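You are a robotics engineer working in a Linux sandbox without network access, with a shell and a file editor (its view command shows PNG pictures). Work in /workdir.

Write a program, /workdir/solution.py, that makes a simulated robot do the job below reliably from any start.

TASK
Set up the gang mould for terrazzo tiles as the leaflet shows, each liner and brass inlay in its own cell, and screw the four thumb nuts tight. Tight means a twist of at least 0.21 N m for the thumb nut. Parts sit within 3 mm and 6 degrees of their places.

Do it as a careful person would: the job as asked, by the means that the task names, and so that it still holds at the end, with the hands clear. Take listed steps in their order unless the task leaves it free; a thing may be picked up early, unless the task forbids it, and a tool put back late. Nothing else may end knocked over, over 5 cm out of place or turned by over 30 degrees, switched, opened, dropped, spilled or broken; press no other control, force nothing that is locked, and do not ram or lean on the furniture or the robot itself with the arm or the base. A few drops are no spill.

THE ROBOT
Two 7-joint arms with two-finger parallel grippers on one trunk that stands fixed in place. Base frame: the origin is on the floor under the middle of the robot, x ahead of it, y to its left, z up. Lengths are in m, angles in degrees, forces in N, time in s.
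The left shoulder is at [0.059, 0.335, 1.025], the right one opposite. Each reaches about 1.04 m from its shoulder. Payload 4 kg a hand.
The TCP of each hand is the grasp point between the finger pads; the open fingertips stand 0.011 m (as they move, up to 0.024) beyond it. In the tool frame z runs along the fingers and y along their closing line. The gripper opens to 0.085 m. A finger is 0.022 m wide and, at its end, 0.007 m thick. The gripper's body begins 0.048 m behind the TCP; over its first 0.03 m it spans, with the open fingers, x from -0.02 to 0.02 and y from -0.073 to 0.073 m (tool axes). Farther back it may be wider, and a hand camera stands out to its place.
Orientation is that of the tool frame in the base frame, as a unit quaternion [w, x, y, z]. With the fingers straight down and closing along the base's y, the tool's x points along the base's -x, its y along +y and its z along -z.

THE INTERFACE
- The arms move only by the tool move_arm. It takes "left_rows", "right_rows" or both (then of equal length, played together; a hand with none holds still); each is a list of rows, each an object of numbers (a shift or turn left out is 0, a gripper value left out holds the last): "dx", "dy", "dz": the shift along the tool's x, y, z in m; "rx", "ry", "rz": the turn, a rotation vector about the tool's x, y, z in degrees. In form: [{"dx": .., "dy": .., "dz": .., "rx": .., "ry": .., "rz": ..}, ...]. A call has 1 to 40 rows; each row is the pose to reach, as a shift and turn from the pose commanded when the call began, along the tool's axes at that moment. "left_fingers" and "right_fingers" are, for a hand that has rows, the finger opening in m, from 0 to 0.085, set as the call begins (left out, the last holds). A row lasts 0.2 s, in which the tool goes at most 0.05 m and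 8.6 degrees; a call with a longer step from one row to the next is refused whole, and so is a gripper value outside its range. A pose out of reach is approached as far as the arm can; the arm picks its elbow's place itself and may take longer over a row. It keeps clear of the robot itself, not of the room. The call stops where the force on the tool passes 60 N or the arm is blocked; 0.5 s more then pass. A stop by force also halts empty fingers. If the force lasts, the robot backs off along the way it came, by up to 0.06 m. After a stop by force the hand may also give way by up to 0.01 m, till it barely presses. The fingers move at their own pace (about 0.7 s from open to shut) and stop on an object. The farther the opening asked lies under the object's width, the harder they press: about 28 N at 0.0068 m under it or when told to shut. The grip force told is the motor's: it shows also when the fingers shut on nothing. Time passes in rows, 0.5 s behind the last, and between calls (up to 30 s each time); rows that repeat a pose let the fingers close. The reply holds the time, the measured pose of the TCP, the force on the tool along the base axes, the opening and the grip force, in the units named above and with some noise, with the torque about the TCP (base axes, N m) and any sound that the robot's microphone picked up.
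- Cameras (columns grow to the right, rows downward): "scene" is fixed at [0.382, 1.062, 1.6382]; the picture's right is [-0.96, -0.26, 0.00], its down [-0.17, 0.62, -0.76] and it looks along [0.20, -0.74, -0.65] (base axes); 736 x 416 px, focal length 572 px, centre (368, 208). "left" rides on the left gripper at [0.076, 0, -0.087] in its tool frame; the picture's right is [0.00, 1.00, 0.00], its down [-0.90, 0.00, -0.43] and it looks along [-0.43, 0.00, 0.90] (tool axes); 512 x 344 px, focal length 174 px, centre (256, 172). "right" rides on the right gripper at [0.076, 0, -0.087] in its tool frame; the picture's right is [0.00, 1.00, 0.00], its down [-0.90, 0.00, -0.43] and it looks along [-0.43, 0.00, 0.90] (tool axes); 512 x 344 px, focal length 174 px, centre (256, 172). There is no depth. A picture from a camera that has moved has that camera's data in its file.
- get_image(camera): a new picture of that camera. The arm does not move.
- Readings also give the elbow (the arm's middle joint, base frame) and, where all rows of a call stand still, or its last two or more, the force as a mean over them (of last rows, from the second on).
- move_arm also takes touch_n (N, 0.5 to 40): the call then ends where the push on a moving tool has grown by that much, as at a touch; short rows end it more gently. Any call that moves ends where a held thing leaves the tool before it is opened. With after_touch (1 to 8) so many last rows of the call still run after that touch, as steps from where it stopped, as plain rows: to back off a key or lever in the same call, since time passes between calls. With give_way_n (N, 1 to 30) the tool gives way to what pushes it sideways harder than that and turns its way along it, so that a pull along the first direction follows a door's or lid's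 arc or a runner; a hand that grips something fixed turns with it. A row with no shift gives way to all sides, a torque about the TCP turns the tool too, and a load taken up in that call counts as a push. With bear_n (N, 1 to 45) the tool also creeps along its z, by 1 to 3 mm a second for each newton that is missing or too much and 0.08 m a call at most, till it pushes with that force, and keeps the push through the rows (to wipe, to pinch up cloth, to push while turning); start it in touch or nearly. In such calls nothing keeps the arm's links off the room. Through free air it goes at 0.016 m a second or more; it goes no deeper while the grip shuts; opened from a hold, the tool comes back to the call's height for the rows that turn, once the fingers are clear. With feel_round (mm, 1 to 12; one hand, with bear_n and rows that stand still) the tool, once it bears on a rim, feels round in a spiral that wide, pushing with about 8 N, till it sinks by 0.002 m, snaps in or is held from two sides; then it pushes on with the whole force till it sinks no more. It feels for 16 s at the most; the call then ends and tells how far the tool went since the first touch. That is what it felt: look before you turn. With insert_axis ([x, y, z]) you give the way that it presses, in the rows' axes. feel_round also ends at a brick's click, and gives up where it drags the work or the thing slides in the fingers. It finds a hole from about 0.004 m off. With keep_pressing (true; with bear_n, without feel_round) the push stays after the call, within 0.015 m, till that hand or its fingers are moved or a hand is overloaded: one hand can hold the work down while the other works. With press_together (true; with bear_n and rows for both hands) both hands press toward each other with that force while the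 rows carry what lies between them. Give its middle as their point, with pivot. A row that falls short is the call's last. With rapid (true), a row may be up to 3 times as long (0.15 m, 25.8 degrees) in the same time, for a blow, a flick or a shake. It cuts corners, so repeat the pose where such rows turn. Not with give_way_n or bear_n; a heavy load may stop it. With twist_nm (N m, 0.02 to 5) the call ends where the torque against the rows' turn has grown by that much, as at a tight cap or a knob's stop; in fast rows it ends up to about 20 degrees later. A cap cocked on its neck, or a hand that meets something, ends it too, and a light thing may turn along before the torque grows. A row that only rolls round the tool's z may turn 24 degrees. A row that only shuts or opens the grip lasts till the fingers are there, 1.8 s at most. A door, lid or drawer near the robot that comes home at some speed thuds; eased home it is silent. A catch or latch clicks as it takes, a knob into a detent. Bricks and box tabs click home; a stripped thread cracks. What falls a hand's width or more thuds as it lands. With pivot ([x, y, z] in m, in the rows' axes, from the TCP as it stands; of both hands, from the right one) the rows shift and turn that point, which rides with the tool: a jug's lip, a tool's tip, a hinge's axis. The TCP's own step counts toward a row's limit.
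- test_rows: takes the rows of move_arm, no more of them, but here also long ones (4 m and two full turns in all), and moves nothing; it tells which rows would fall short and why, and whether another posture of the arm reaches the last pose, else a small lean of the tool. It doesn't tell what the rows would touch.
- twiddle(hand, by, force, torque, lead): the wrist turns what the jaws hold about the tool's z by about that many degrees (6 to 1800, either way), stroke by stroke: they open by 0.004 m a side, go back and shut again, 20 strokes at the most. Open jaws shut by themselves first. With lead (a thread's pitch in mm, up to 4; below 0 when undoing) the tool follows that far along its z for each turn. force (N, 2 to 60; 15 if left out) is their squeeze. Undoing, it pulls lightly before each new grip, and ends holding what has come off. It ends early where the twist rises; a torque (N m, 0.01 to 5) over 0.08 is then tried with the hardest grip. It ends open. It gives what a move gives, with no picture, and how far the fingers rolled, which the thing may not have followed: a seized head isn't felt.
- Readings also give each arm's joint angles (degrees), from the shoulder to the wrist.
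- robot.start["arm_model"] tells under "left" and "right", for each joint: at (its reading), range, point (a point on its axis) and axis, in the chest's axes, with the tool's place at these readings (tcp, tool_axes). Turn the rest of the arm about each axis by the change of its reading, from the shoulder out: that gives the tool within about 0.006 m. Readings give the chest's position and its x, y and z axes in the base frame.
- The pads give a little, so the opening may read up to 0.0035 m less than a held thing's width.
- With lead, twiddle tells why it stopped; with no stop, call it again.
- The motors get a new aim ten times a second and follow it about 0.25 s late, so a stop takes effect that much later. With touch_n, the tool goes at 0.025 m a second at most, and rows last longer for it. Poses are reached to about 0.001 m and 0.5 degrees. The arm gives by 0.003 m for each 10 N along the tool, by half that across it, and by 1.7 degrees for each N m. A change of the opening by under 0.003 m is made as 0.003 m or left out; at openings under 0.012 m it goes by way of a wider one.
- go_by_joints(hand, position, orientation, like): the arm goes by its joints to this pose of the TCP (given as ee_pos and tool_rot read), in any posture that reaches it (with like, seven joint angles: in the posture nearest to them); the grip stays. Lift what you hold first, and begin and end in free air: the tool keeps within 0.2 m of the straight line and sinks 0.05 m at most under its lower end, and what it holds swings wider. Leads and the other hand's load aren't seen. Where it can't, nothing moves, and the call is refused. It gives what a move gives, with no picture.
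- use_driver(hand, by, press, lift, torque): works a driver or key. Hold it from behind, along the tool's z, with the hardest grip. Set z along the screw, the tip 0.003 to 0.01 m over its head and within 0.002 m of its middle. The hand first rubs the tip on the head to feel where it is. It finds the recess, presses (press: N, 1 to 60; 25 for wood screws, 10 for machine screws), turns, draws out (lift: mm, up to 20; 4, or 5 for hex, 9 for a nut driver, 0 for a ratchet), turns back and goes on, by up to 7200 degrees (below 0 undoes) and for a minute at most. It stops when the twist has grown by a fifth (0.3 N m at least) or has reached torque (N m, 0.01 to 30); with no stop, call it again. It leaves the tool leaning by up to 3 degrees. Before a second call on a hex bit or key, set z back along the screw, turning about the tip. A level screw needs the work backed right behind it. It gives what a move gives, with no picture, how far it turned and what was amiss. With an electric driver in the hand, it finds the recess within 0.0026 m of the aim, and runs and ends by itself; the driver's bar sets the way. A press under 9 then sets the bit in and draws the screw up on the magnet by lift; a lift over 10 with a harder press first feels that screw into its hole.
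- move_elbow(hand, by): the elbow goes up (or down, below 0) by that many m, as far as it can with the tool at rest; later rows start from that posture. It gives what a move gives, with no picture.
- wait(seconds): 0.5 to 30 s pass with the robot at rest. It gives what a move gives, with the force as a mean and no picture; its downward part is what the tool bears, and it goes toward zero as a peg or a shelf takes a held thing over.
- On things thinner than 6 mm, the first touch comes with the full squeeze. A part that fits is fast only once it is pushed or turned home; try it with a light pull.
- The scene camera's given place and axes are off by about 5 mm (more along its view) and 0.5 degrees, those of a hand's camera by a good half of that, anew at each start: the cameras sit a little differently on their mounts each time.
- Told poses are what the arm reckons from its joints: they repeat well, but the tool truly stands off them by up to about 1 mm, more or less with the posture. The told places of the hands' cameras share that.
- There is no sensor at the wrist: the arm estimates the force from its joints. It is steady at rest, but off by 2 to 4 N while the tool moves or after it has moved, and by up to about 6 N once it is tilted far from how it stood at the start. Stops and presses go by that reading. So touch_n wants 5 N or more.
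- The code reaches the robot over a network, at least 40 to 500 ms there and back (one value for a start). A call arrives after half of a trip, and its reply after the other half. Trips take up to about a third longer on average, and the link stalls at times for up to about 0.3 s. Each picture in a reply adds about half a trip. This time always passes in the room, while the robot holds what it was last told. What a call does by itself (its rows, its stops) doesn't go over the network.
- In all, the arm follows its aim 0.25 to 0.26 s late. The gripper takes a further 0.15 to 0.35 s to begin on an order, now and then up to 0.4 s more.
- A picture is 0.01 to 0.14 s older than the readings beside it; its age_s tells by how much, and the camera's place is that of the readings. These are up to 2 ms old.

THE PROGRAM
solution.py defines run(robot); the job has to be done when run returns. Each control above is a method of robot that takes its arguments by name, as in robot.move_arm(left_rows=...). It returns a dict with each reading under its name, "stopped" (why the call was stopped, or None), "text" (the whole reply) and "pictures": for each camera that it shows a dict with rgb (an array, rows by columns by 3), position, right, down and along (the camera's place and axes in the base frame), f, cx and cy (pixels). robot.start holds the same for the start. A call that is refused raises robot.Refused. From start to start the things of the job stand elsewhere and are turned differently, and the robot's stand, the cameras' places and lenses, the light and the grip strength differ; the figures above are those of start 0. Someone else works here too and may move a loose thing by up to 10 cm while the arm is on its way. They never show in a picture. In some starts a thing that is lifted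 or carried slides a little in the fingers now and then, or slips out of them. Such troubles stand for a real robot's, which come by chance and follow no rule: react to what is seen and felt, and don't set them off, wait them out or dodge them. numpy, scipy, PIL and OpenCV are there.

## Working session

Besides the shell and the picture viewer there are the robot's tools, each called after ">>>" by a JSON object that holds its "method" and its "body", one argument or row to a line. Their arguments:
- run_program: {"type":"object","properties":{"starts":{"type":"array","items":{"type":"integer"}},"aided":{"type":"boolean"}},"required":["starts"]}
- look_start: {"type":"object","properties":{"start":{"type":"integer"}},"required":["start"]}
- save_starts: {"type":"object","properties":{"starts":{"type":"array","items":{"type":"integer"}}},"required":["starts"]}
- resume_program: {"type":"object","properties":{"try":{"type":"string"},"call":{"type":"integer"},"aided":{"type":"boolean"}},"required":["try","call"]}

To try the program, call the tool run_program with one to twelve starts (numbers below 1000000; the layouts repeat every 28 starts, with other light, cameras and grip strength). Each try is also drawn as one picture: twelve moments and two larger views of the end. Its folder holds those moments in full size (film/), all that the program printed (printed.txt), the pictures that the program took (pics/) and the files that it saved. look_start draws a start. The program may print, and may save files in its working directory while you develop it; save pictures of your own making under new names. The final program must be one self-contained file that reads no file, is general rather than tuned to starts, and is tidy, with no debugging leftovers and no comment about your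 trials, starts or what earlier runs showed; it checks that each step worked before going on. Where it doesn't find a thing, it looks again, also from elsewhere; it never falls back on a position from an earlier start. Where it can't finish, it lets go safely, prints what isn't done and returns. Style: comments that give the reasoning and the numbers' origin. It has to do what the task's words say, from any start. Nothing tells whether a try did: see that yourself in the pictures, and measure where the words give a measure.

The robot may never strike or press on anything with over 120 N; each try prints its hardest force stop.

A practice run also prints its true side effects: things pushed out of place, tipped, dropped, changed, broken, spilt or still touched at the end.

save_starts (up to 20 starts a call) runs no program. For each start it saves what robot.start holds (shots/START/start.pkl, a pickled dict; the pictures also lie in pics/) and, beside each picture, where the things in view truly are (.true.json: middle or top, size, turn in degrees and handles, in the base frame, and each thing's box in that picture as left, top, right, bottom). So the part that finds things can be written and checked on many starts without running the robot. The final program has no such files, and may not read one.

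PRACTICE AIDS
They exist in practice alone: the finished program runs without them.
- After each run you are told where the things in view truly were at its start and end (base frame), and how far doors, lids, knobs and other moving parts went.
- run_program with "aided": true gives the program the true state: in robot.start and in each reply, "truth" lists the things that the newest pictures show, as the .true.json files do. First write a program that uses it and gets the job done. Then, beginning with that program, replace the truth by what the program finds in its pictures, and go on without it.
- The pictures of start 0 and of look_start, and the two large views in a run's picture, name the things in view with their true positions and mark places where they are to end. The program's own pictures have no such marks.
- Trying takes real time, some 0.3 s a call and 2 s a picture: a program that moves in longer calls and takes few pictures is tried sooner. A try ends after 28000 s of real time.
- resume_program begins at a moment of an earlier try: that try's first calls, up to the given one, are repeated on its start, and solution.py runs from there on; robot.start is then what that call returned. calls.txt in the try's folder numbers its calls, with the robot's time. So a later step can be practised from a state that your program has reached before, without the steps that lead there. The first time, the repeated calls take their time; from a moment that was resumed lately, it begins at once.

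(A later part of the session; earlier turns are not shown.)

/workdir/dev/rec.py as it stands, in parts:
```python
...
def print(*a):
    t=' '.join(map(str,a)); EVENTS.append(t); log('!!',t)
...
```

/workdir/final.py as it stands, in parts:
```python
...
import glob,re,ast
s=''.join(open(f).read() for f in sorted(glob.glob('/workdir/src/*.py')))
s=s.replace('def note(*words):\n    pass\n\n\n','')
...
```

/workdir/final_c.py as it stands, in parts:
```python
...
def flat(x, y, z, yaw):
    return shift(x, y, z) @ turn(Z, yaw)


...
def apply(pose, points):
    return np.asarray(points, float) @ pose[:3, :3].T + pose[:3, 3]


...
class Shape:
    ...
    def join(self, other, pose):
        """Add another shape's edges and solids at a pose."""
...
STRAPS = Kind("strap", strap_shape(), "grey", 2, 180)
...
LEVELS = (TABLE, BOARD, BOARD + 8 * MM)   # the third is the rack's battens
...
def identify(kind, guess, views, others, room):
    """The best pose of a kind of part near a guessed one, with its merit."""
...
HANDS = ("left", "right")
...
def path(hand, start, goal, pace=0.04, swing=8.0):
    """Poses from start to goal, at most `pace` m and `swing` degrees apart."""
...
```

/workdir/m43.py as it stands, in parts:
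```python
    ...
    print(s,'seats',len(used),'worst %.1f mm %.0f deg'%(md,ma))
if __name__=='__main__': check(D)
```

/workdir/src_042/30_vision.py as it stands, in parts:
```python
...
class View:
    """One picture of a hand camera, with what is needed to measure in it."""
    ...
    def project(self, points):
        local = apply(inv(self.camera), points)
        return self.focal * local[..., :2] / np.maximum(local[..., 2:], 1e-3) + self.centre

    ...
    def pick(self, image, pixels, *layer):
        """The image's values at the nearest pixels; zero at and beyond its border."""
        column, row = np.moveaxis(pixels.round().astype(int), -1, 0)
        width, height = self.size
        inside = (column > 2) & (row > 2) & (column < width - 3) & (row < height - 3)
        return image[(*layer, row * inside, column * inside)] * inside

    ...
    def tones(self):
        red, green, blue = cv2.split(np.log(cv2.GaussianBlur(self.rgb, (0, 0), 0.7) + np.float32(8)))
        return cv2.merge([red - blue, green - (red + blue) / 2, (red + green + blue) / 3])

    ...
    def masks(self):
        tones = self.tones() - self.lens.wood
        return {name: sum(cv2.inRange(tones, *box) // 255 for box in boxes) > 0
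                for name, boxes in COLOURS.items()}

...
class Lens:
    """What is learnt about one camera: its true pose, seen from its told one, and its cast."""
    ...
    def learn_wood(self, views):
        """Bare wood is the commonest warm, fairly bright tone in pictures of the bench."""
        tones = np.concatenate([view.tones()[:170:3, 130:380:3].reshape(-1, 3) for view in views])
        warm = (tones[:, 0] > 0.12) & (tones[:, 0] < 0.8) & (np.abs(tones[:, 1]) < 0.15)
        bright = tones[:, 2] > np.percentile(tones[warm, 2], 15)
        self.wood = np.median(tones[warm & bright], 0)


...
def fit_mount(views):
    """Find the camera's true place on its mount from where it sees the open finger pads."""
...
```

View /workdir/v/a.png

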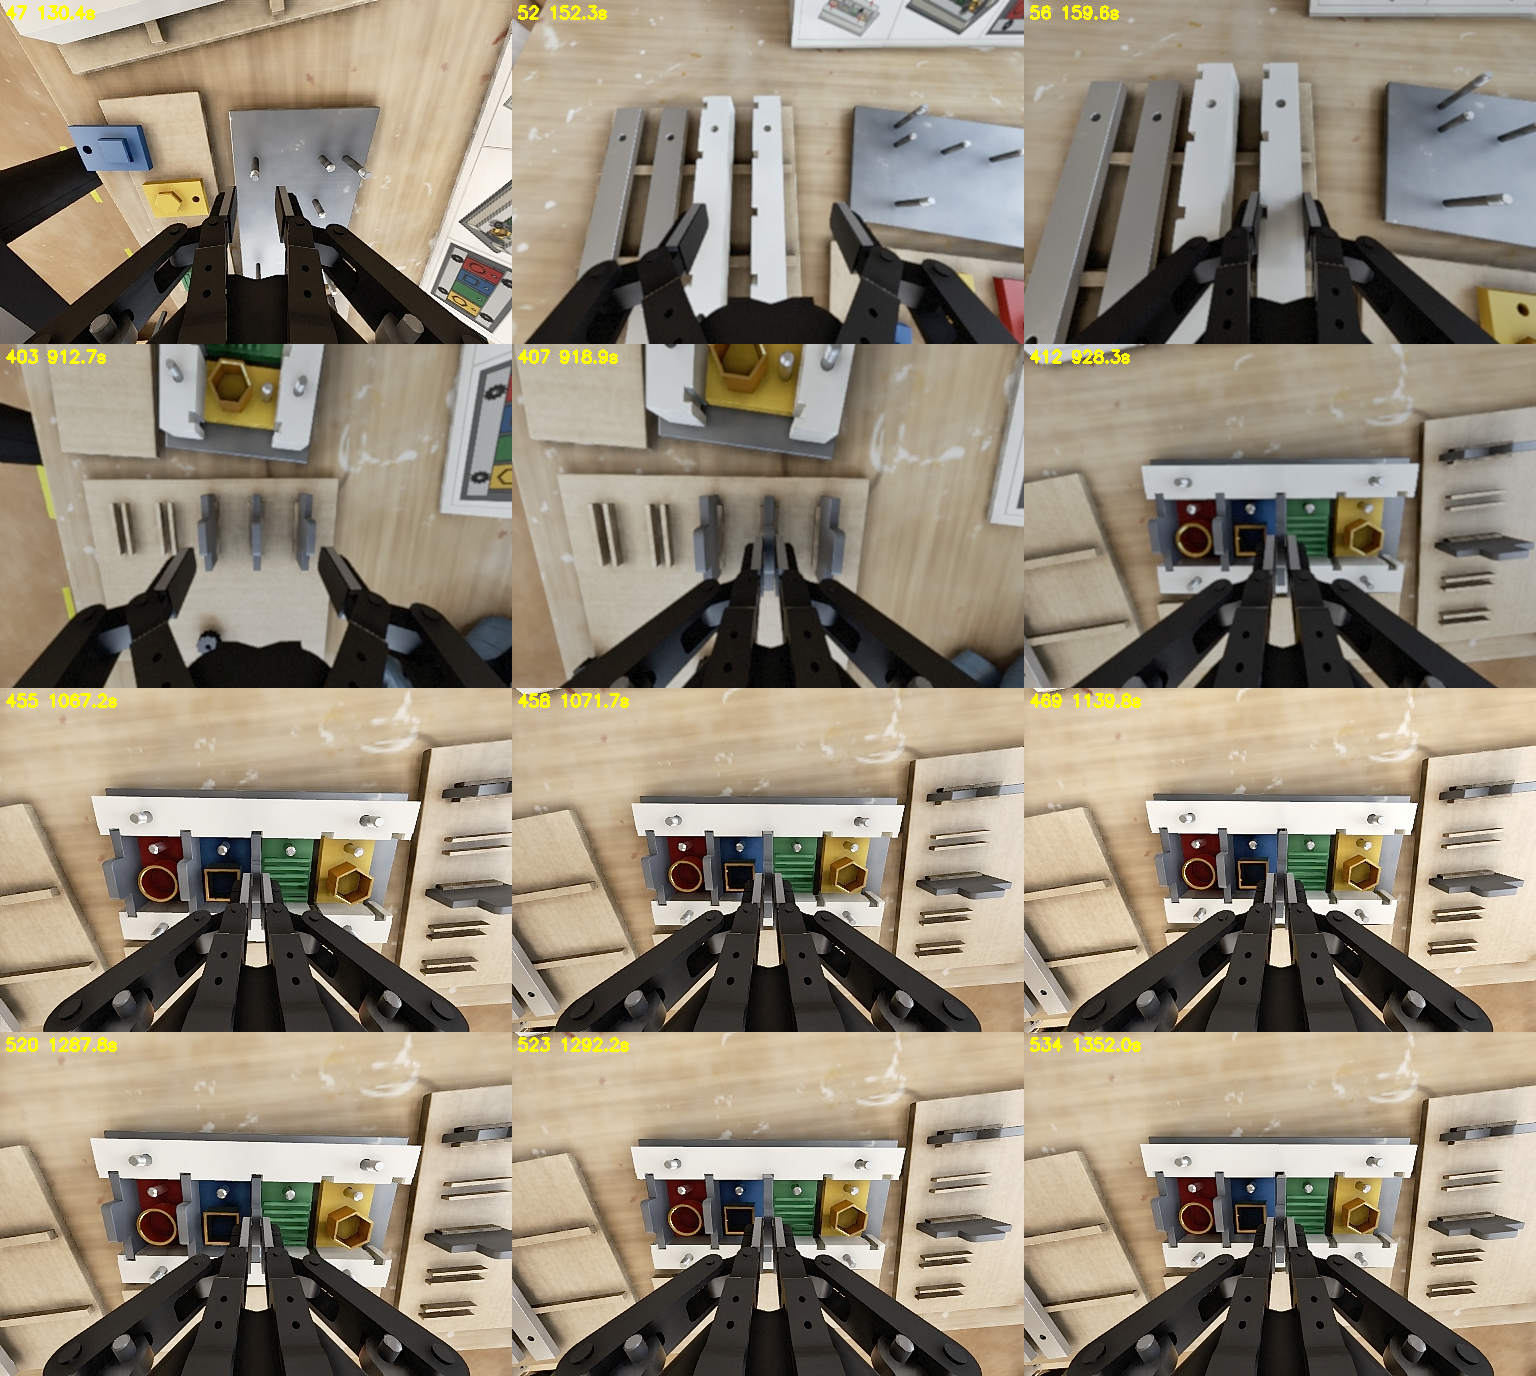

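View /workdir/v/b.png

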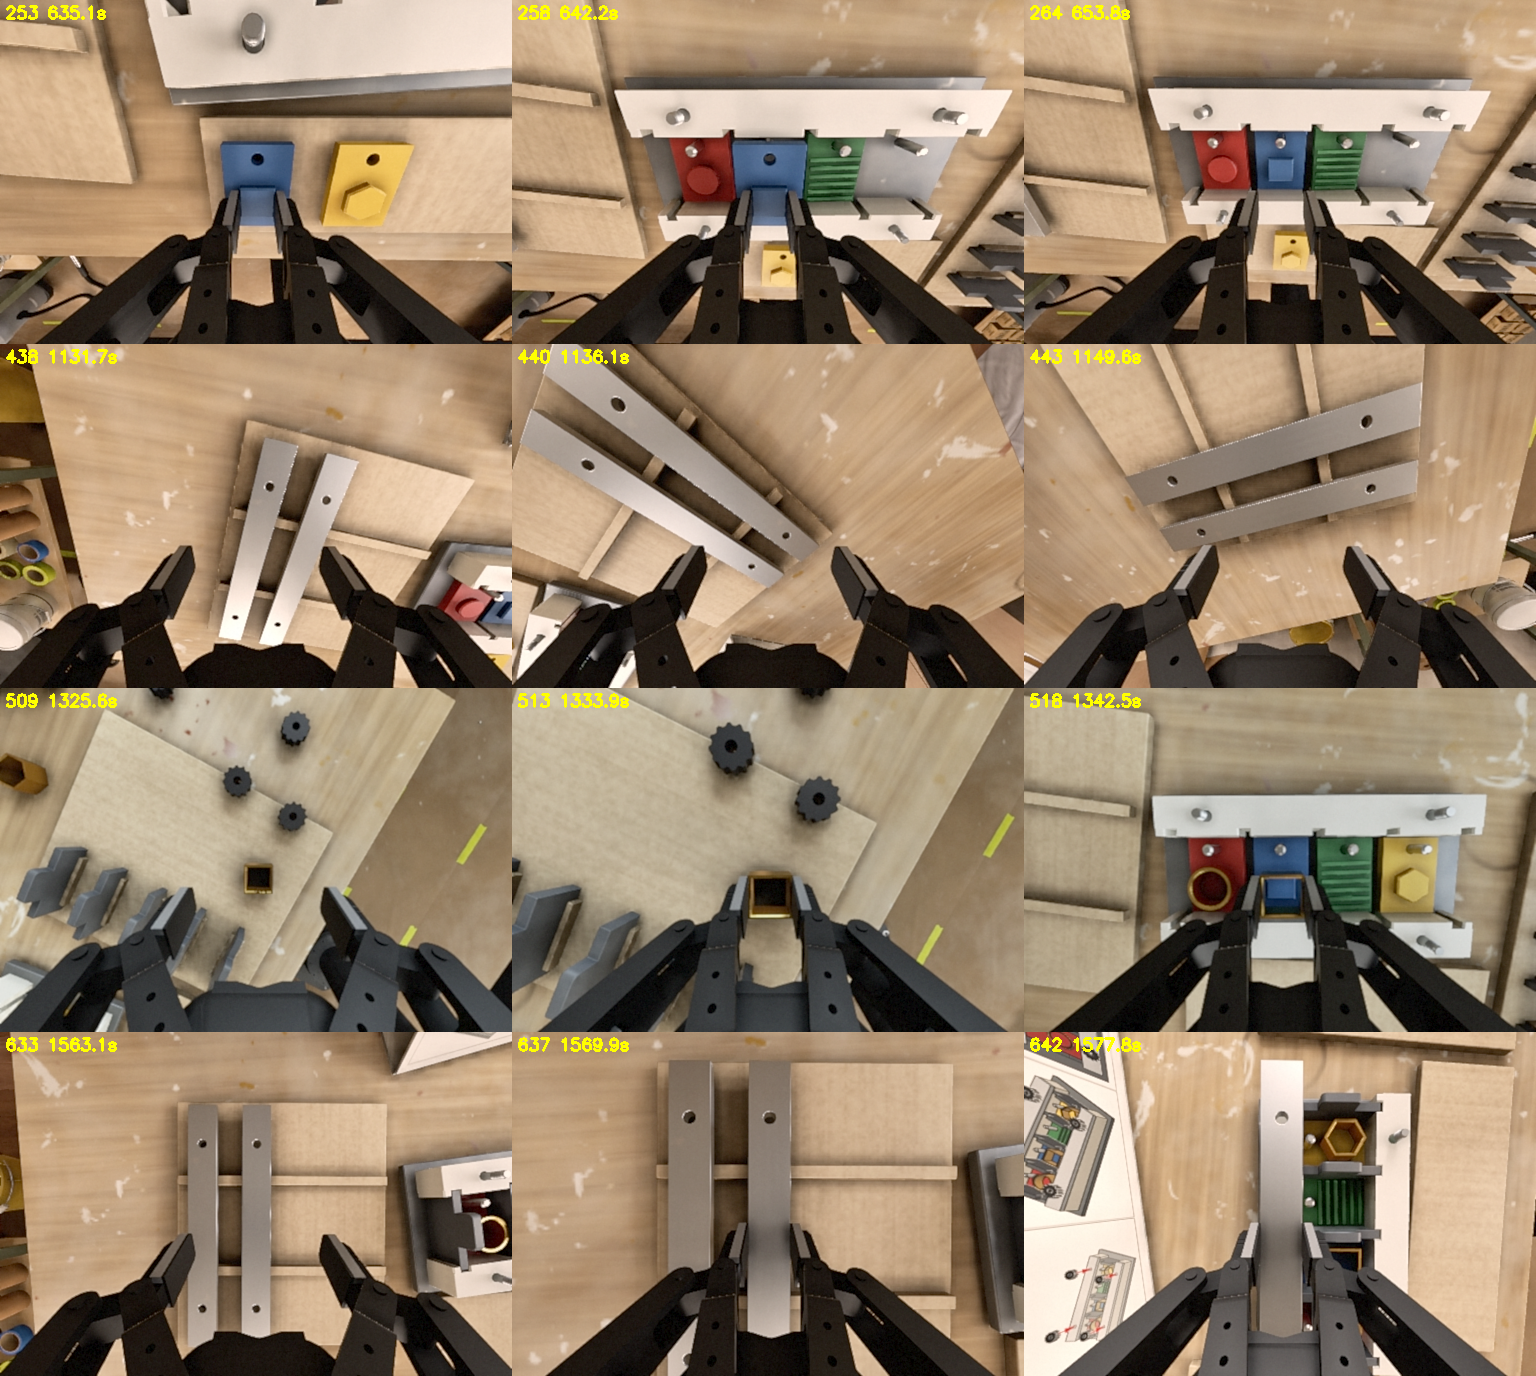

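```bash
cd /workdir && awk '$2>1060 && $2<1600' runs/048_start180/calls.txt | awk '{printf "%s %s %s; ", $1,$2,substr($4,1,3)}' | sed 's/ mov;/;/g'; echo; python3 - <<'E'
import glob,os,cv2,numpy as np
def mont(run,calls,out):
    F=sorted(glob.glob(f'/workdir/runs/{run}/pics/*.png'),key=lambda f:int(os.path.basename(f).split('_')[0]))
    F=[f for f in F if not os.path.basename(f).startswith('000')]
    C=[l.split() for l in open(f'/workdir/runs/{run}/calls.txt') if 'get_image' in l]
    T=np.array([float(c[1]) for c in C]); o=[]
    for t in calls:
        j=np.abs(T-t).argmin()
        im=cv2.imread(F[j]); im=(255*(im/255.)**0.8).astype('uint8'); im=cv2.resize(im[90:262,128:384],None,fx=2,fy=2,interpolation=cv2.INTER_CUBIC); cv2.putText(im,f'{C[j][0]} {C[j][1]}s',(5,18),0,0.55,(0,0,255),2); o.append(im)
    while len(o)%3: o.append(np.zeros_like(o[0]))
    cv2.imwrite(out,np.vstack([np.hstack(o[i:i+3]) for i in range(0,len(o),3)]))
    print([ (c[0],c[1]) for c in C if 1420<float(c[1])<1600])
mont('048_start180',[902,1055,1061,1067,1275,1281,1287,1500,1510],'/workdir/v/a.png')
E
```

```text
450 1060.3; 451 1060.5 get; 452 1063.2; 453 1065.5; 454 1066.9; 455 1067.2 get; 456 1069.0; 457 1071.4; 458 1071.7 get; 459 1073.4; 460 1077.2; 461 1080.2; 462 1097.5; 463 1114.5; 464 1131.5; 465 1132.6; 466 1136.4; 467 1137.6; 468 1139.6; 469 1139.8 get; 470 1141.8; 471 1145.5; 472 1148.6; 473 1166.0; 474 1182.9; 475 1191.2; 476 1192.4; 477 1195.8; 478 1197.0; 479 1198.2; 480 1201.6; 481 1202.8; 482 1204.7; 483 1207.0; 484 1207.3 get; 485 1209.7; 486 1212.7; 487 1215.1; 488 1216.7; 489 1220.6; 490 1220.9 get; 491 1223.0; 492 1223.3 get; 493 1225.2; 494 1225.4 get; 495 1227.3; 496 1227.6 get; 497 1229.6; 498 1229.9 get; 499 1231.6; 500 1231.9 get; 501 1235.8; 502 1238.4; 503 1238.6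 get; 504 1240.5; 505 1240.8 get; 506 1242.7; 507 1242.9 get; 508 1245.5; 509 1245.7 get; 510 1247.6; 511 1247.9 get; 512 1250.6; 513 1250.8 get; 514 1277.7; 515 1281.5; 516 1281.8 get; 517 1283.8; 518 1286.0; 519 1287.5; 520 1287.8 get; 521 1289.6; 522 1292.0; 523 1292.2 get; 524 1294.0; 525 1297.8; 526 1300.9; 527 1318.3; 528 1326.2; 529 1343.6; 530 1344.7; 531 1348.7; 532 1349.8; 533 1351.7; 534 1352.0 get; 535 1353.8; 536 1357.5; 537 1360.3; 538 1377.8; 539 1394.7; 540 1411.7; 541 1412.9; 542 1416.9; 543 1418.0; 544 1419.2; 545 1423.0; 546 1424.2; 547 1426.7; 548 1429.5; 549 1429.8 get; 550 1432.2; 551 1434.2; 552 1436.1; 553 1437.7; 554 1441.7; 555 1442.0 get; 556 1443.8; 557 1444.1 get; 558 1446.0; 559 1446.3 get; 560 1448.2; 561 1448.4 get; 562 1450.3; 563 1450.6 get; 564 1452.3; 565 1452.5 get; 566 1456.7; 567 1459.4; 568 1459.6 get; 569 1461.3; 570 1461.6 get; 571 1463.3; 572 1463.6 get; 573 1465.4; 574 1465.7 get; 575 1467.4; 576 1467.7 get; 577 1469.6; 578 1469.9 get; 579 1486.3; 580 1490.2; 581 1490.5 get; 582 1492.8; 583 1495.4; 584 1497.0; 585 1497.2 get; 586 1499.2; 587 1500.6; 588 1502.4; 589 1504.6; 590 1504.8 get; 591 1506.6; 592 1510.4; 593 1513.8; 594 1515.2; 595 1516.7; 596 1517.0 get; 597 1521.4; 598 1525.8; 599 1526.0 get; 600 1528.0; 601 1530.5; 602 1532.1; 603 1532.4 get; 604 1534.4; 605 1535.9; 606 1539.1; 607 1541.2; 608 1541.5 get; 609 1543.3; 610 1547.1; 611 1550.4; 612 1565.5; 613 1582.9; 614 1590.6; 615 1592.2; 616 1593.8; 617 1594.1 get; 618 1596.7; 619 1597.0 get; 620 1599.0; 
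[('549', '1429.8'), ('555', '1442.0'), ('557', '1444.1'), ('559', '1446.3'), ('561', '1448.4'), ('563', '1450.6'), ('565', '1452.5'), ('568', '1459.6'), ('570', '1461.6'), ('572', '1463.6'), ('574', '1465.7'), ('576', '1467.7'), ('578', '1469.9'), ('581', '1490.5'), ('585', '1497.2'), ('590', '1504.8'), ('596', '1517.0'), ('599', '1526.0'), ('603', '1532.4'), ('608', '1541.5'), ('617', '1594.1'), ('619', '1597.0')]
```

View /workdir/v/a.png

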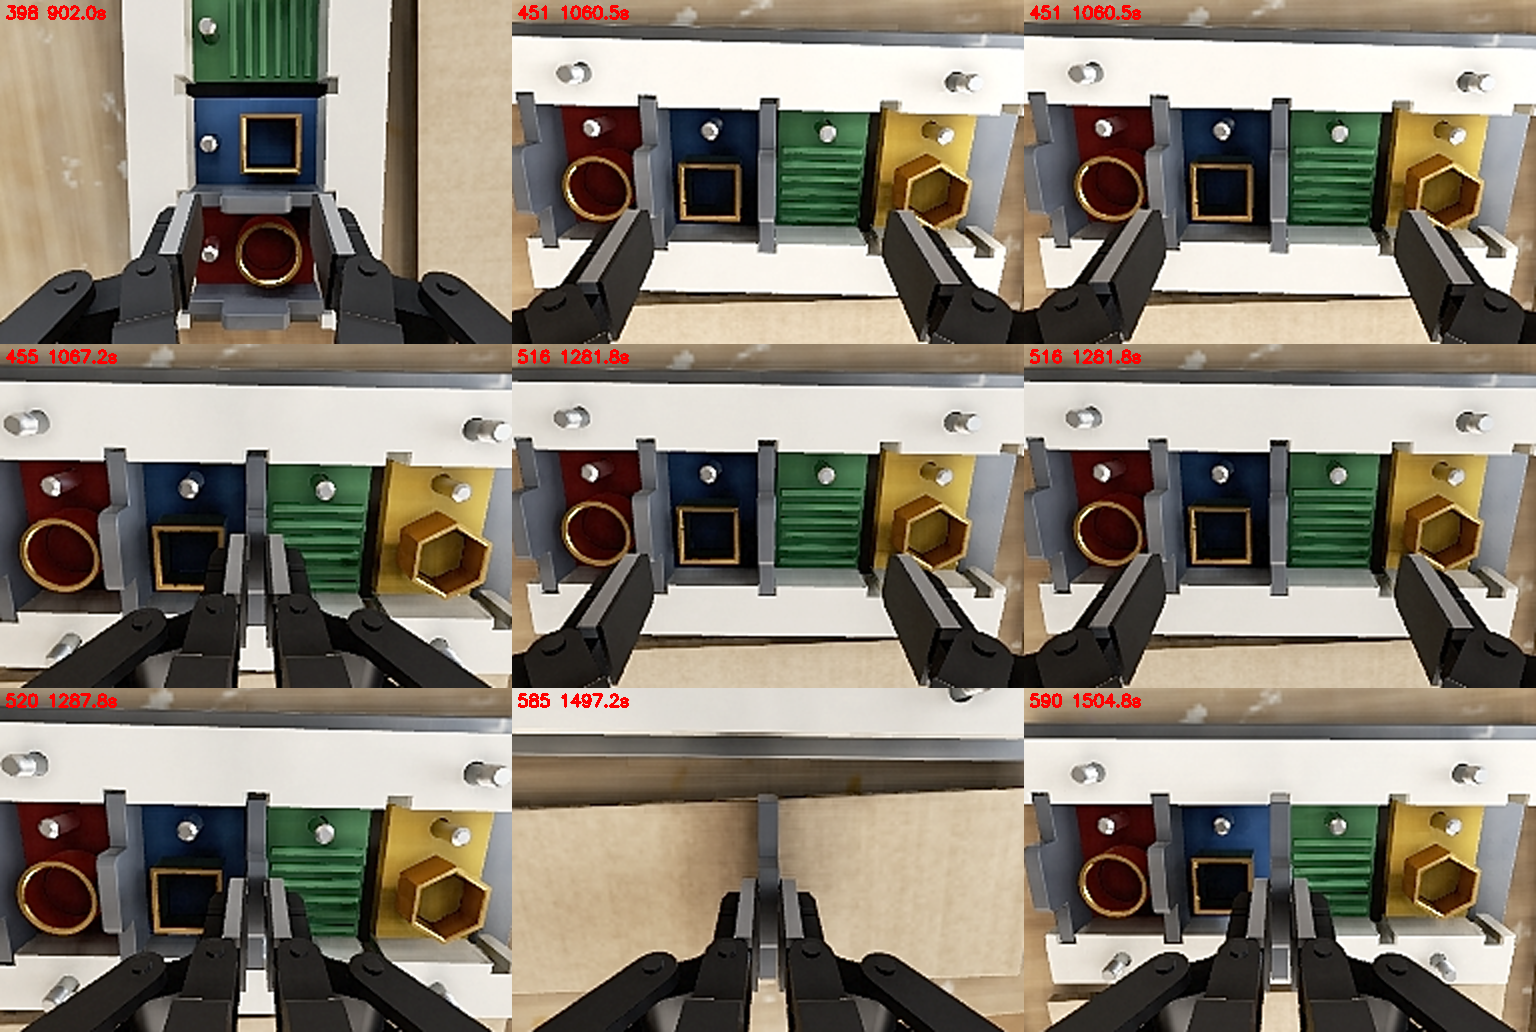

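```bash
cd /workdir; sed -n 1,110p src/30_vision.py; cat runs/048_start179/pics/$(ls runs/048_start179/pics | grep json | sed -n 20p)
```

```text
# ---------------------------------------------------------------------------
# Pictures, and fitting a model's edges to them
# ---------------------------------------------------------------------------

# Colours are told apart relative to the bench's wood, which takes out the light and
# the camera's cast. Each is a box in (red over blue, green over both, brightness),
# all as logarithms; brass is the wall's colour or the dark inside of an inlay.
COLOURS = {
    "wood": [((-0.2, -0.12, -1.2), (0.4, 0.12, 0.7))],
    "white": [((-0.6, -0.2, 0.18), (-0.16, 0.15, 9))],
    "grey": [((-0.7, -0.2, -1.7), (-0.17, 0.15, 0.35))],
    "dark": [((-0.7, -0.3, -9), (-0.15, 0.2, -0.42)), ((-0.7, -0.3, -9), (0.15, 0.2, -1.2))],
    "blue": [((-9, -0.3, -9), (-0.72, 0.2, 9))],
    "green": [((-9, 0.2, -9), (0.15, 9, 9))],
    "red": [((0.25, -9, -9), (9, -0.3, 9))],
    "yellow": [((0.2, 0.13, -1.3), (9, 9, 9))],
    "brass": [((0.42, -0.2, -9), (9, 9, -0.3)), ((-9, -9, -9), (9, 9, -1.9))],
    "black": [((-9, -9, -9), (9, 9, -1.9))],
}


class View:
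    """One picture of a hand camera, with what is needed to measure in it."""

    def __init__(self, picture, lens, opening):
        self.rgb = np.ascontiguousarray(picture["rgb"], np.uint8)
        self.focal = picture["f"]
        self.centre = np.array([picture["cx"], picture["cy"]]) - 0.5  # pixel middles
        axes = np.column_stack([picture["right"], picture["down"], picture["along"]])
        self.told = shift(*picture["position"])
        self.told[:3, :3] = Rotation.from_matrix(axes).as_matrix()
        self.tool = self.told @ inv(CAMERA)   # finer than the rounded quaternion
        self.lens, self.opening = lens, opening
        smooth = cv2.GaussianBlur(self.rgb.astype(np.float32), (0, 0), 0.6)
        self.slopes = np.concatenate([cv2.Sobel(smooth, cv2.CV_32F, i, 1 - i, scale=1 / 8)
                                      for i in (1, 0)], 2).astype(np.float16)
        self.size = np.array(self.rgb.shape[1::-1])

    def free(self):
        """The pixels that the hand leaves free; its model is coarse, so it is grown by three."""
        hand = self.outline(hand_shape(self.opening).in_view, self.tool)
        return cv2.dilate(hand, np.ones((7, 7))) == 0

    @property
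    def camera(self):
        return self.told @ self.lens.mount

    @property
    def eye(self):
        return self.camera[:3, 3]

    def project(self, points):
        local = apply(inv(self.camera), points)
        return self.focal * local[..., :2] / np.maximum(local[..., 2:], 1e-3) + self.centre

    def on_level(self, pixels, z):
        """Where the sight lines through these pixels meet the height z."""
        flat_rays = (np.asarray(pixels, float) - self.centre) / self.focal
        rays = np.concatenate([flat_rays, np.ones_like(flat_rays[..., :1])], -1)
        rays = rays @ self.camera[:3, :3].T
        return self.eye + rays * ((z - self.eye[2]) / np.minimum(rays[..., 2:], -1e-3))

    def pick(self, image, pixels, *layer):
        """The image's values at the nearest pixels; zero at and beyond its border."""
        column, row = np.moveaxis(pixels.round().astype(int), -1, 0)
        width, height = self.size
        inside = (column > 2) & (row > 2) & (column < width - 3) & (row < height - 3)
        return image[(*layer, row * inside, column * inside)] * inside

    def outline(self, solids, pose):
        """A mask of the pixels that these solids cover."""
        mask = np.zeros(self.rgb.shape[:2], np.uint8)
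        for solid in solids:
            corners = np.clip(self.project(apply(pose, solid.corners)), -5000, 5000)
            cv2.fillConvexPoly(mask, cv2.convexHull(corners.round().astype(np.int32)), 1)
        return mask

    def tones(self):
        red, green, blue = cv2.split(np.log(cv2.GaussianBlur(self.rgb, (0, 0), 0.7) + np.float32(8)))
        return cv2.merge([red - blue, green - (red + blue) / 2, (red + green + blue) / 3])

    def masks(self):
        tones = self.tones() - self.lens.wood
        return {name: sum(cv2.inRange(tones, *box) // 255 for box in boxes) > 0
                for name, boxes in COLOURS.items()}

    def crests(self):
        """For eight directions: how clear an edge runs through each pixel, from 0 to 255."""
        slopes, layers = self.slopes.astype(np.float32), []
        grid = np.stack(np.meshgrid(*map(np.arange, self.size)), -1).astype(np.float32)
        normals = polygon(1, 16)[:8].astype(np.float32)
        steep = [np.linalg.norm(slopes[..., :3] * x + slopes[..., 3:] * y, axis=-1) for x, y in normals]
        for i, across in enumerate(steep):
            ahead, behind = (cv2.remap(across, grid + s * normals[i], None, cv2.INTER_LINEAR)
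                             for s in (1, -1))
            peak = (across >= np.maximum(ahead, behind)) & (across > 1.5 * steep[i - 4])
            layers.append(peak * (across > Matches.FAINT) * across / (across + Matches.CLEAR))
        return (np.array(layers) * 255).astype(np.uint8)

    def ridges(self):
        """The crests, widened by a pixel on each side for a coarse search."""
        return np.array([cv2.add(cv2.dilate(layer, np.ones((3, 3))) // 2, cv2.blur(layer, (3, 3)))
                         for layer in self.crests])

{"position": [0.5327, 0.1192, 0.9601], "right": [-0.0016, 1.0, -0.0012], "down": [0.9019, 0.002, 0.4319], "along": [0.4319, -0.0004, -0.9019], "f": 173.6, "cx": 256.0, "cy": 172.0, "age_s": 0.093}
```

```bash
cd /workdir && sed -n 1,88p src/35_find.py; sed -n 115,141p src/35_find.py; sed -n 170,215p src/35_find.py
```

```text
# ---------------------------------------------------------------------------
# Finding parts: colour says where to try, the edges say what lies there and how
# ---------------------------------------------------------------------------

LEVELS = (TABLE, BOARD, BOARD + 8 * MM)   # the third is the rack's battens
BENCH = np.array([(FRONT, -0.72), (0.95, 0.76)])   # the part of it that the hands can reach
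CELL = 2 * MM                        # grid of the colour maps
FOUND = 0.14                         # least merit of a true find
CLEARLY = 0.2                        # the same where any attitude is tried, as chance then fits better
STANDING = spread(3, 3, 1, 0.05, 0.05, 6)   # doubts about a first guess, and about a part seen before
LEANING = spread(3, 3, 1.5, 6, 6, 6)
KNOWN = spread(3, 3, 0.3, 0.05, 0.05, 6)
HABIT = 1.15                         # how much better a new reading must fit than the old one


def level_grid(area, z):
    xs, ys = (np.arange(low, high, CELL) for low, high in area.T)
    return np.stack([*np.meshgrid(xs, ys), np.full((len(ys), len(xs)), z)], -1)


def nearness(view, points):
    """Near pictures count most: they are the sharpest and show the least sheen."""
    return ((points - view.eye) ** 2).sum(-1) ** -3


def colour_map(colours, views, area, z):
    """For each place at height z, the share of the pictures that show one of the colours there."""
    points = level_grid(area, z)
    hits, total = np.zeros((2, *points.shape[:2]), np.float32)
    for view in views:
        pixels = view.project(points)
        weight = view.pick(view.free, pixels) * nearness(view, points)
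        hits += weight * np.any([view.pick(view.masks[colour], pixels) for colour in colours], 0)
        total += weight
    return hits / np.maximum(total, 1.0), points


def footprint(kind, yaw):
    """A filter that answers 1 to a patch with the kind's outline and nothing around it."""
    half = int(np.hypot(*kind.size[:2]) / 2 / CELL) + 6
    corners = apply(turn(Z, yaw), kind.corners)[:, :2] / CELL + half
    inside = np.zeros((2 * half + 1,) * 2, np.uint8)
    cv2.fillConvexPoly(inside, cv2.convexHull(corners.round().astype(np.int32)), 1)
    ring = cv2.dilate(inside, np.ones((11, 11))) - cv2.dilate(inside, np.ones((3, 3)))
    return (inside / inside.sum() - 0.7 * ring / ring.sum()).astype(np.float32)


def closeness(points, trail, reach):
    """A weight that falls from 1 to 0 where points are farther than the reach from a trail."""
    return 1 / (1 + (KDTree(np.array(trail)[:, :2]).query(points[..., :2])[0] / reach) ** 4)


def guesses(kind, views, area, count, taken, trail):
    """Level poses at which the kind's colour fills its outline, best first; near a trail, if there is one."""
    colours = [kind.colour] + ["brass", "yellow"] * (kind is NUTS and bool(trail))   # its hub may be up by now
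    oblong = kind.size[:2].max() > 1.3 * kind.size[:2].min()
    yaws = np.arange(0, 180, max(3.0, 0.6 / kind.size[:2].max())) if oblong else [0.0]
    top = PLATE * MM if kind is BASE else kind.size[2] * (1.0 if kind.size[0] > 0.2 else 0.7)
    levels = [TABLE] if kind is BASE else LEVELS[::2] if kind.size[0] > 0.2 else [BOARD]
    peaks = None
    for level in levels:
        seen, points = colour_map(colours, views, area, level + top)
        for other, pose in taken:
            local = apply(inv(pose), points)[..., :2]
            seen[(np.abs(local) < other.size[:2] / 2 + 2 * MM).all(-1)] = 0
        for yaw in yaws:
            score = cv2.filter2D(seen, -1, footprint(kind, yaw), borderType=cv2.BORDER_CONSTANT)
            layer = np.stack([score, np.full_like(score, yaw), np.full_like(score, level)], -1)
            peaks = layer if peaks is None else np.where(layer[..., :1] > peaks[..., :1], layer, peaks)
    peaks[..., 0] *= closeness(points, trail, 0.2) if trail else 1
    poses = []
    while len(poses) < count and peaks[..., 0].max() > 0.25:
        at = np.unravel_index(peaks[..., 0].argmax(), seen.shape)
        poses.append(flat(*points[at][:2], peaks[at][2], peaks[at][1]))
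        local = apply(inv(poses[-1]), points)[..., :2]
        peaks[(np.abs(local) < 0.7 * kind.size[:2] + 3 * MM).all(-1), 0] = 0
    return poses


def best_views(kind, pose, views, count):
    """The pictures that show the most of a part's edges; of one hand, as the two differ a little."""
    lengths = [view.lay(view.edges_of(kind.shape, pose), pose)[2].sum() for view in views]
    good = [views[i] for i in np.argsort(lengths)[::-1] if lengths[i] > 0.12 * max(lengths)]
    return [view for view in good if view.lens is good[0].lens][:count]


        covered += view.free[outline > 0].sum()
    return fit.support * min(1.0, 0.2 + coloured / covered) * explained / total


def attitudes(kind, guess):
    """The ways in which a part may lie at a guessed place, in groups of like poses."""
    long = kind.size[0] > 0.1
    if kind.period < 180:
        yaws = np.arange(0, max(kind.period, 1), 10)
    else:
        yaws = [flip + off * (1.5 if long else 4) for flip in range(0, kind.period, 180)
                for off in range(-2, 3)]
    middle = apply(guess, kind.middle)
    turns = [turn(Z, yaw_of(guess) + yaw) for yaw in yaws]
    for level in {BASE: [TABLE], DIVIDERS: [BOARD]}.get(kind, LEVELS[::2] if long else LEVELS[:2]):
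        yield [shift(*middle[:2], level) @ spin for spin in turns]
    if kind is NUTS:   # one that has fallen lies on its head as often as not
        yield [shift(*middle[:2], level + NUT * MM) @ spin @ turn(X, 180) for level in LEVELS[:2] for spin in turns]
    if kind in (SIDES, STRAPS):   # a bar that lies off centre tips over one of the rack's battens
        yield [shift(*middle[:2], LEVELS[2]) @ spin @ turn(Y, lean) for lean in (-5, 5) for spin in turns]
    # A small part may lean, with its low edge on the bench and its foot on a board's edge.
    for lean in () if kind.size[0] > 0.07 else (13,) if kind.size[0] > 0.04 else (19, 30, 42):
        poses = [shift(*middle[:2]) @ turn(axis, lean) @ shift(*-kind.middle) @ spin
                 for axis in (X, -X, Y, -Y) for spin in turns]
        yield [rested(kind, pose, TABLE) for pose in poses]



def settle(kind, start, views, others, room, doubt):
    """Fit a resting part from a start, within a doubt along the room's axes. Gives merit and pose."""
    axes = inv(start) @ shift(*apply(start, kind.middle))
    spin = 1 if kind.period or askew(start) else 0.01   # that of an upright round part means nothing
    fit = fit_shape(kind.shape, start, views, doubt * (1, 1, 1, 1, 1, spin), others, axes=axes)
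    score, pose = merit(kind, fit, views, others), fit.pose
    if doubt is LEANING:   # it has more freedom to match by chance
        score *= 0.93 if tilt_of(pose) > 0.55 * tilt_of(start) else 0.0
    else:
        pose = shift(*apply(pose, kind.middle)) @ turn(Z, yaw_of(pose @ inv(start))) @ inv(axes)
    # Depth is what pictures tell worst: slide along the sight line till the lowest corner is on a level.
    sight, low = pose[:3, 3] - views[0].eye, apply(pose, kind.corners)[:, 2].min()
    rise = min(np.r_[LEVELS, apply(start, kind.corners)[:, 2].min()] - low, key=abs)
    pose = shift(*sight * rise / sight[2]) @ pose
    return score * (room.bears(kind, pose) if room else 1.0), pose


def best(finds):
    return max(finds, key=lambda find: find[0])


def identify(kind, guess, views, others, room):
    """The best pose of a kind of part near a guessed one, with its merit."""
    views, finds = best_views(kind, guess, views, 3), [(0.0, guess)]
    for poses in attitudes(kind, guess) if views else ():
        finds += [settle(kind, pose, views, others, room, STANDING if upright(pose) else LEANING)
                  for pose in sweep(kind, poses, lattice(X, Y), views, others)[:2]]
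    return best(finds)


def follow_up(kind, pose, view, others, room):
    """A resting part's pose in a new picture. A bar moved along itself looks much the same."""
    along = unit(pose[:3, 0] * (1, 1, 0)) if kind.size[0] > 0.1 else X
    offsets = lattice(along, np.cross(Z, along), (105 if kind.size[0] > 0.1 else 9, 9))
    score, near = settle(kind, pose, [view], others, room, KNOWN)
    swept = sweep(kind, [pose], offsets, [view], others)[0]
    return best([(score * HABIT, near), settle(kind, swept, [view], others, room, KNOWN)])


def find_board(kind, load, beside, views):
    """The pose of the board under some points and beside others: its rim is a step up in brightness."""
    reach = kind.size[:2] + 0.02
    points = level_grid(np.array([load.mean(0)[:2] - reach, load.mean(0)[:2] + reach]), BOARD)
    steps, total = np.zeros((2, 2, *points.shape[:2]), np.float32)
    for view in views:
```

```bash
cd /workdir && cat > t179.py <<'E'
import glob,os,json,sys
src=''.join(open(f).read() for f in sorted(glob.glob('/workdir/src/*.py'))); exec(src)
np.set_printoptions(suppress=True,precision=2)
def load(run):
    F=sorted(glob.glob(f'/workdir/runs/{run}/pics/*.png'),key=lambda f:int(os.path.basename(f).split('_')[0]))
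    F=[f for f in F if not os.path.basename(f).startswith('000')]
    C=[l.split() for l in open(f'/workdir/runs/{run}/calls.txt') if 'get_image' in l]
    L={h:Lens() for h in HANDS}
    def view(i):
        p=json.load(open(F[i][:-4]+'.json')); p['rgb']=cv2.imread(F[i])[...,::-1]; return View(p,L['left' if 'left' in F[i] else 'right'],0.085)
    V=[view(i) for i in range(12)]
    for h,v in zip(HANDS,(V[:6],V[6:])): L[h].learn_wood(v[1:]); fit_mount(v)
    return V,view,[int(c[0]) for c in C],[float(c[1]) for c in C]
if __name__=='__main__':
    V,view,N,T=load('048_start179')
    print([(n,t) for n,t in zip(N,T)][:40])
    print(V[0].lens.wood)
    o=[]
    for v in V[:3]+[view(N.index(n)) for n in (438,440,443)]:
        im=v.rgb[...,::-1].copy(); o.append(im.copy()); im[v.masks['grey']&v.free]=(255,0,0); im[v.masks['white']&v.free]=(0,255,0); o.append(im)
    cv2.imwrite('v/a.png',np.vstack([np.hstack(o[0:6:2]),np.hstack(o[1:6:2]),np.hstack(o[6::2]),np.hstack(o[7::2])]))
    for y in (0.443,0.386):
        pose=flat(0.743 if y>.4 else 0.739,y,LEVELS[2],-4)
        for vs in (V,[view(N.index(n)) for n in (438,440,443)]):
            print(y,identify(STRAPS,pose,vs,[],None)[0])
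        for v in V[:3]:
            px=v.project(apply(pose,np.array([[x,0,0.004] for x in np.linspace(-.11,.11,5)]))); t=v.tones()-v.lens.wood
            print([v.pick(t[...,k],px) for k in (0,2)])
E
python3 t179.py; grep -n "class Lens" -A22 src/30_vision.py
```

```text
[(4, 18.1), (6, 19.8), (8, 21.6), (10, 23.5), (12, 25.4), (14, 27.2), (17, 34.1), (19, 36.0), (21, 37.6), (23, 39.5), (25, 41.4), (27, 43.2), (31, 84.1), (35, 90.4), (39, 94.6), (43, 115.2), (47, 119.6), (49, 122.0), (53, 134.6), (57, 140.9), (61, 145.1), (65, 165.6), (69, 169.9), (71, 171.8), (76, 191.8), (78, 195.9), (82, 206.1), (85, 221.8), (89, 229.9), (91, 234.2), (95, 256.8), (97, 260.9), (99, 265.0), (103, 284.2), (105, 286.0), (107, 288.4), (109, 290.3), (111, 292.2), (113, 294.1), (118, 304.9)]
[0.41 0.01 4.71]
0.443 0.09924425178722655
0.443 0.306692554117455
[array([0., 0., 0., 0., 0.], dtype=float32), array([0., 0., 0., 0., 0.], dtype=float32)]
[array([-0.14, -0.13, -0.1 , -0.04,  0.03], dtype=float32), array([-0.04, -0.14, -0.1 , -0.14, -0.22], dtype=float32)]
[array([-0.1 , -0.07, -0.06, -0.08, -0.02], dtype=float32), array([ 0.08,  0.  ,  0.02,  0.03, -0.08], dtype=float32)]
0.386 0.22299673074825624
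0.386 0.2902068877963708
[array([0., 0., 0., 0., 0.], dtype=float32), array([0., 0., 0., 0., 0.], dtype=float32)]
[array([-0.2 , -0.19, -0.15, -0.08,  0.01], dtype=float32), array([ 0.12,  0.02, -0.01, -0.08, -0.15], dtype=float32)]
[array([-0.12, -0.09, -0.08, -0.04,  0.02], dtype=float32), array([ 0.01, -0.05, -0.05, -0.11, -0.22], dtype=float32)]
157:class Lens:
158-    """What is learnt about one camera: its true pose, seen from its told one, and its cast."""
159-
160-    def __init__(self):
161-        self.mount, self.wood = np.eye(4), None
162-
163-    def learn_wood(self, views):
164-        """Bare wood is the commonest warm, fairly bright tone in pictures of the bench."""
165-        tones = np.concatenate([view.tones()[:170:3, 130:380:3].reshape(-1, 3) for view in views])
166-        warm = (tones[:, 0] > 0.12) & (tones[:, 0] < 0.8) & (np.abs(tones[:, 1]) < 0.15)
167-        bright = tones[:, 2] > np.percentile(tones[warm, 2], 15)
168-        self.wood = np.median(tones[warm & bright], 0)
169-
170-
171-class Matches:
172-    """The edges that a picture shows near a model's edges, up to three for each sample."""
173-
174-    STEP = 0.5      # pixels between the points of a profile
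175-    FAINT = 3.0     # grey levels per pixel: about what grain and wood figure give
176-    CLEAR = 10.0    # an edge of this contrast counts half
177-
178-    def __init__(self, view, samples, pose, reach):
179-        self.view, self.samples = view, samples
```

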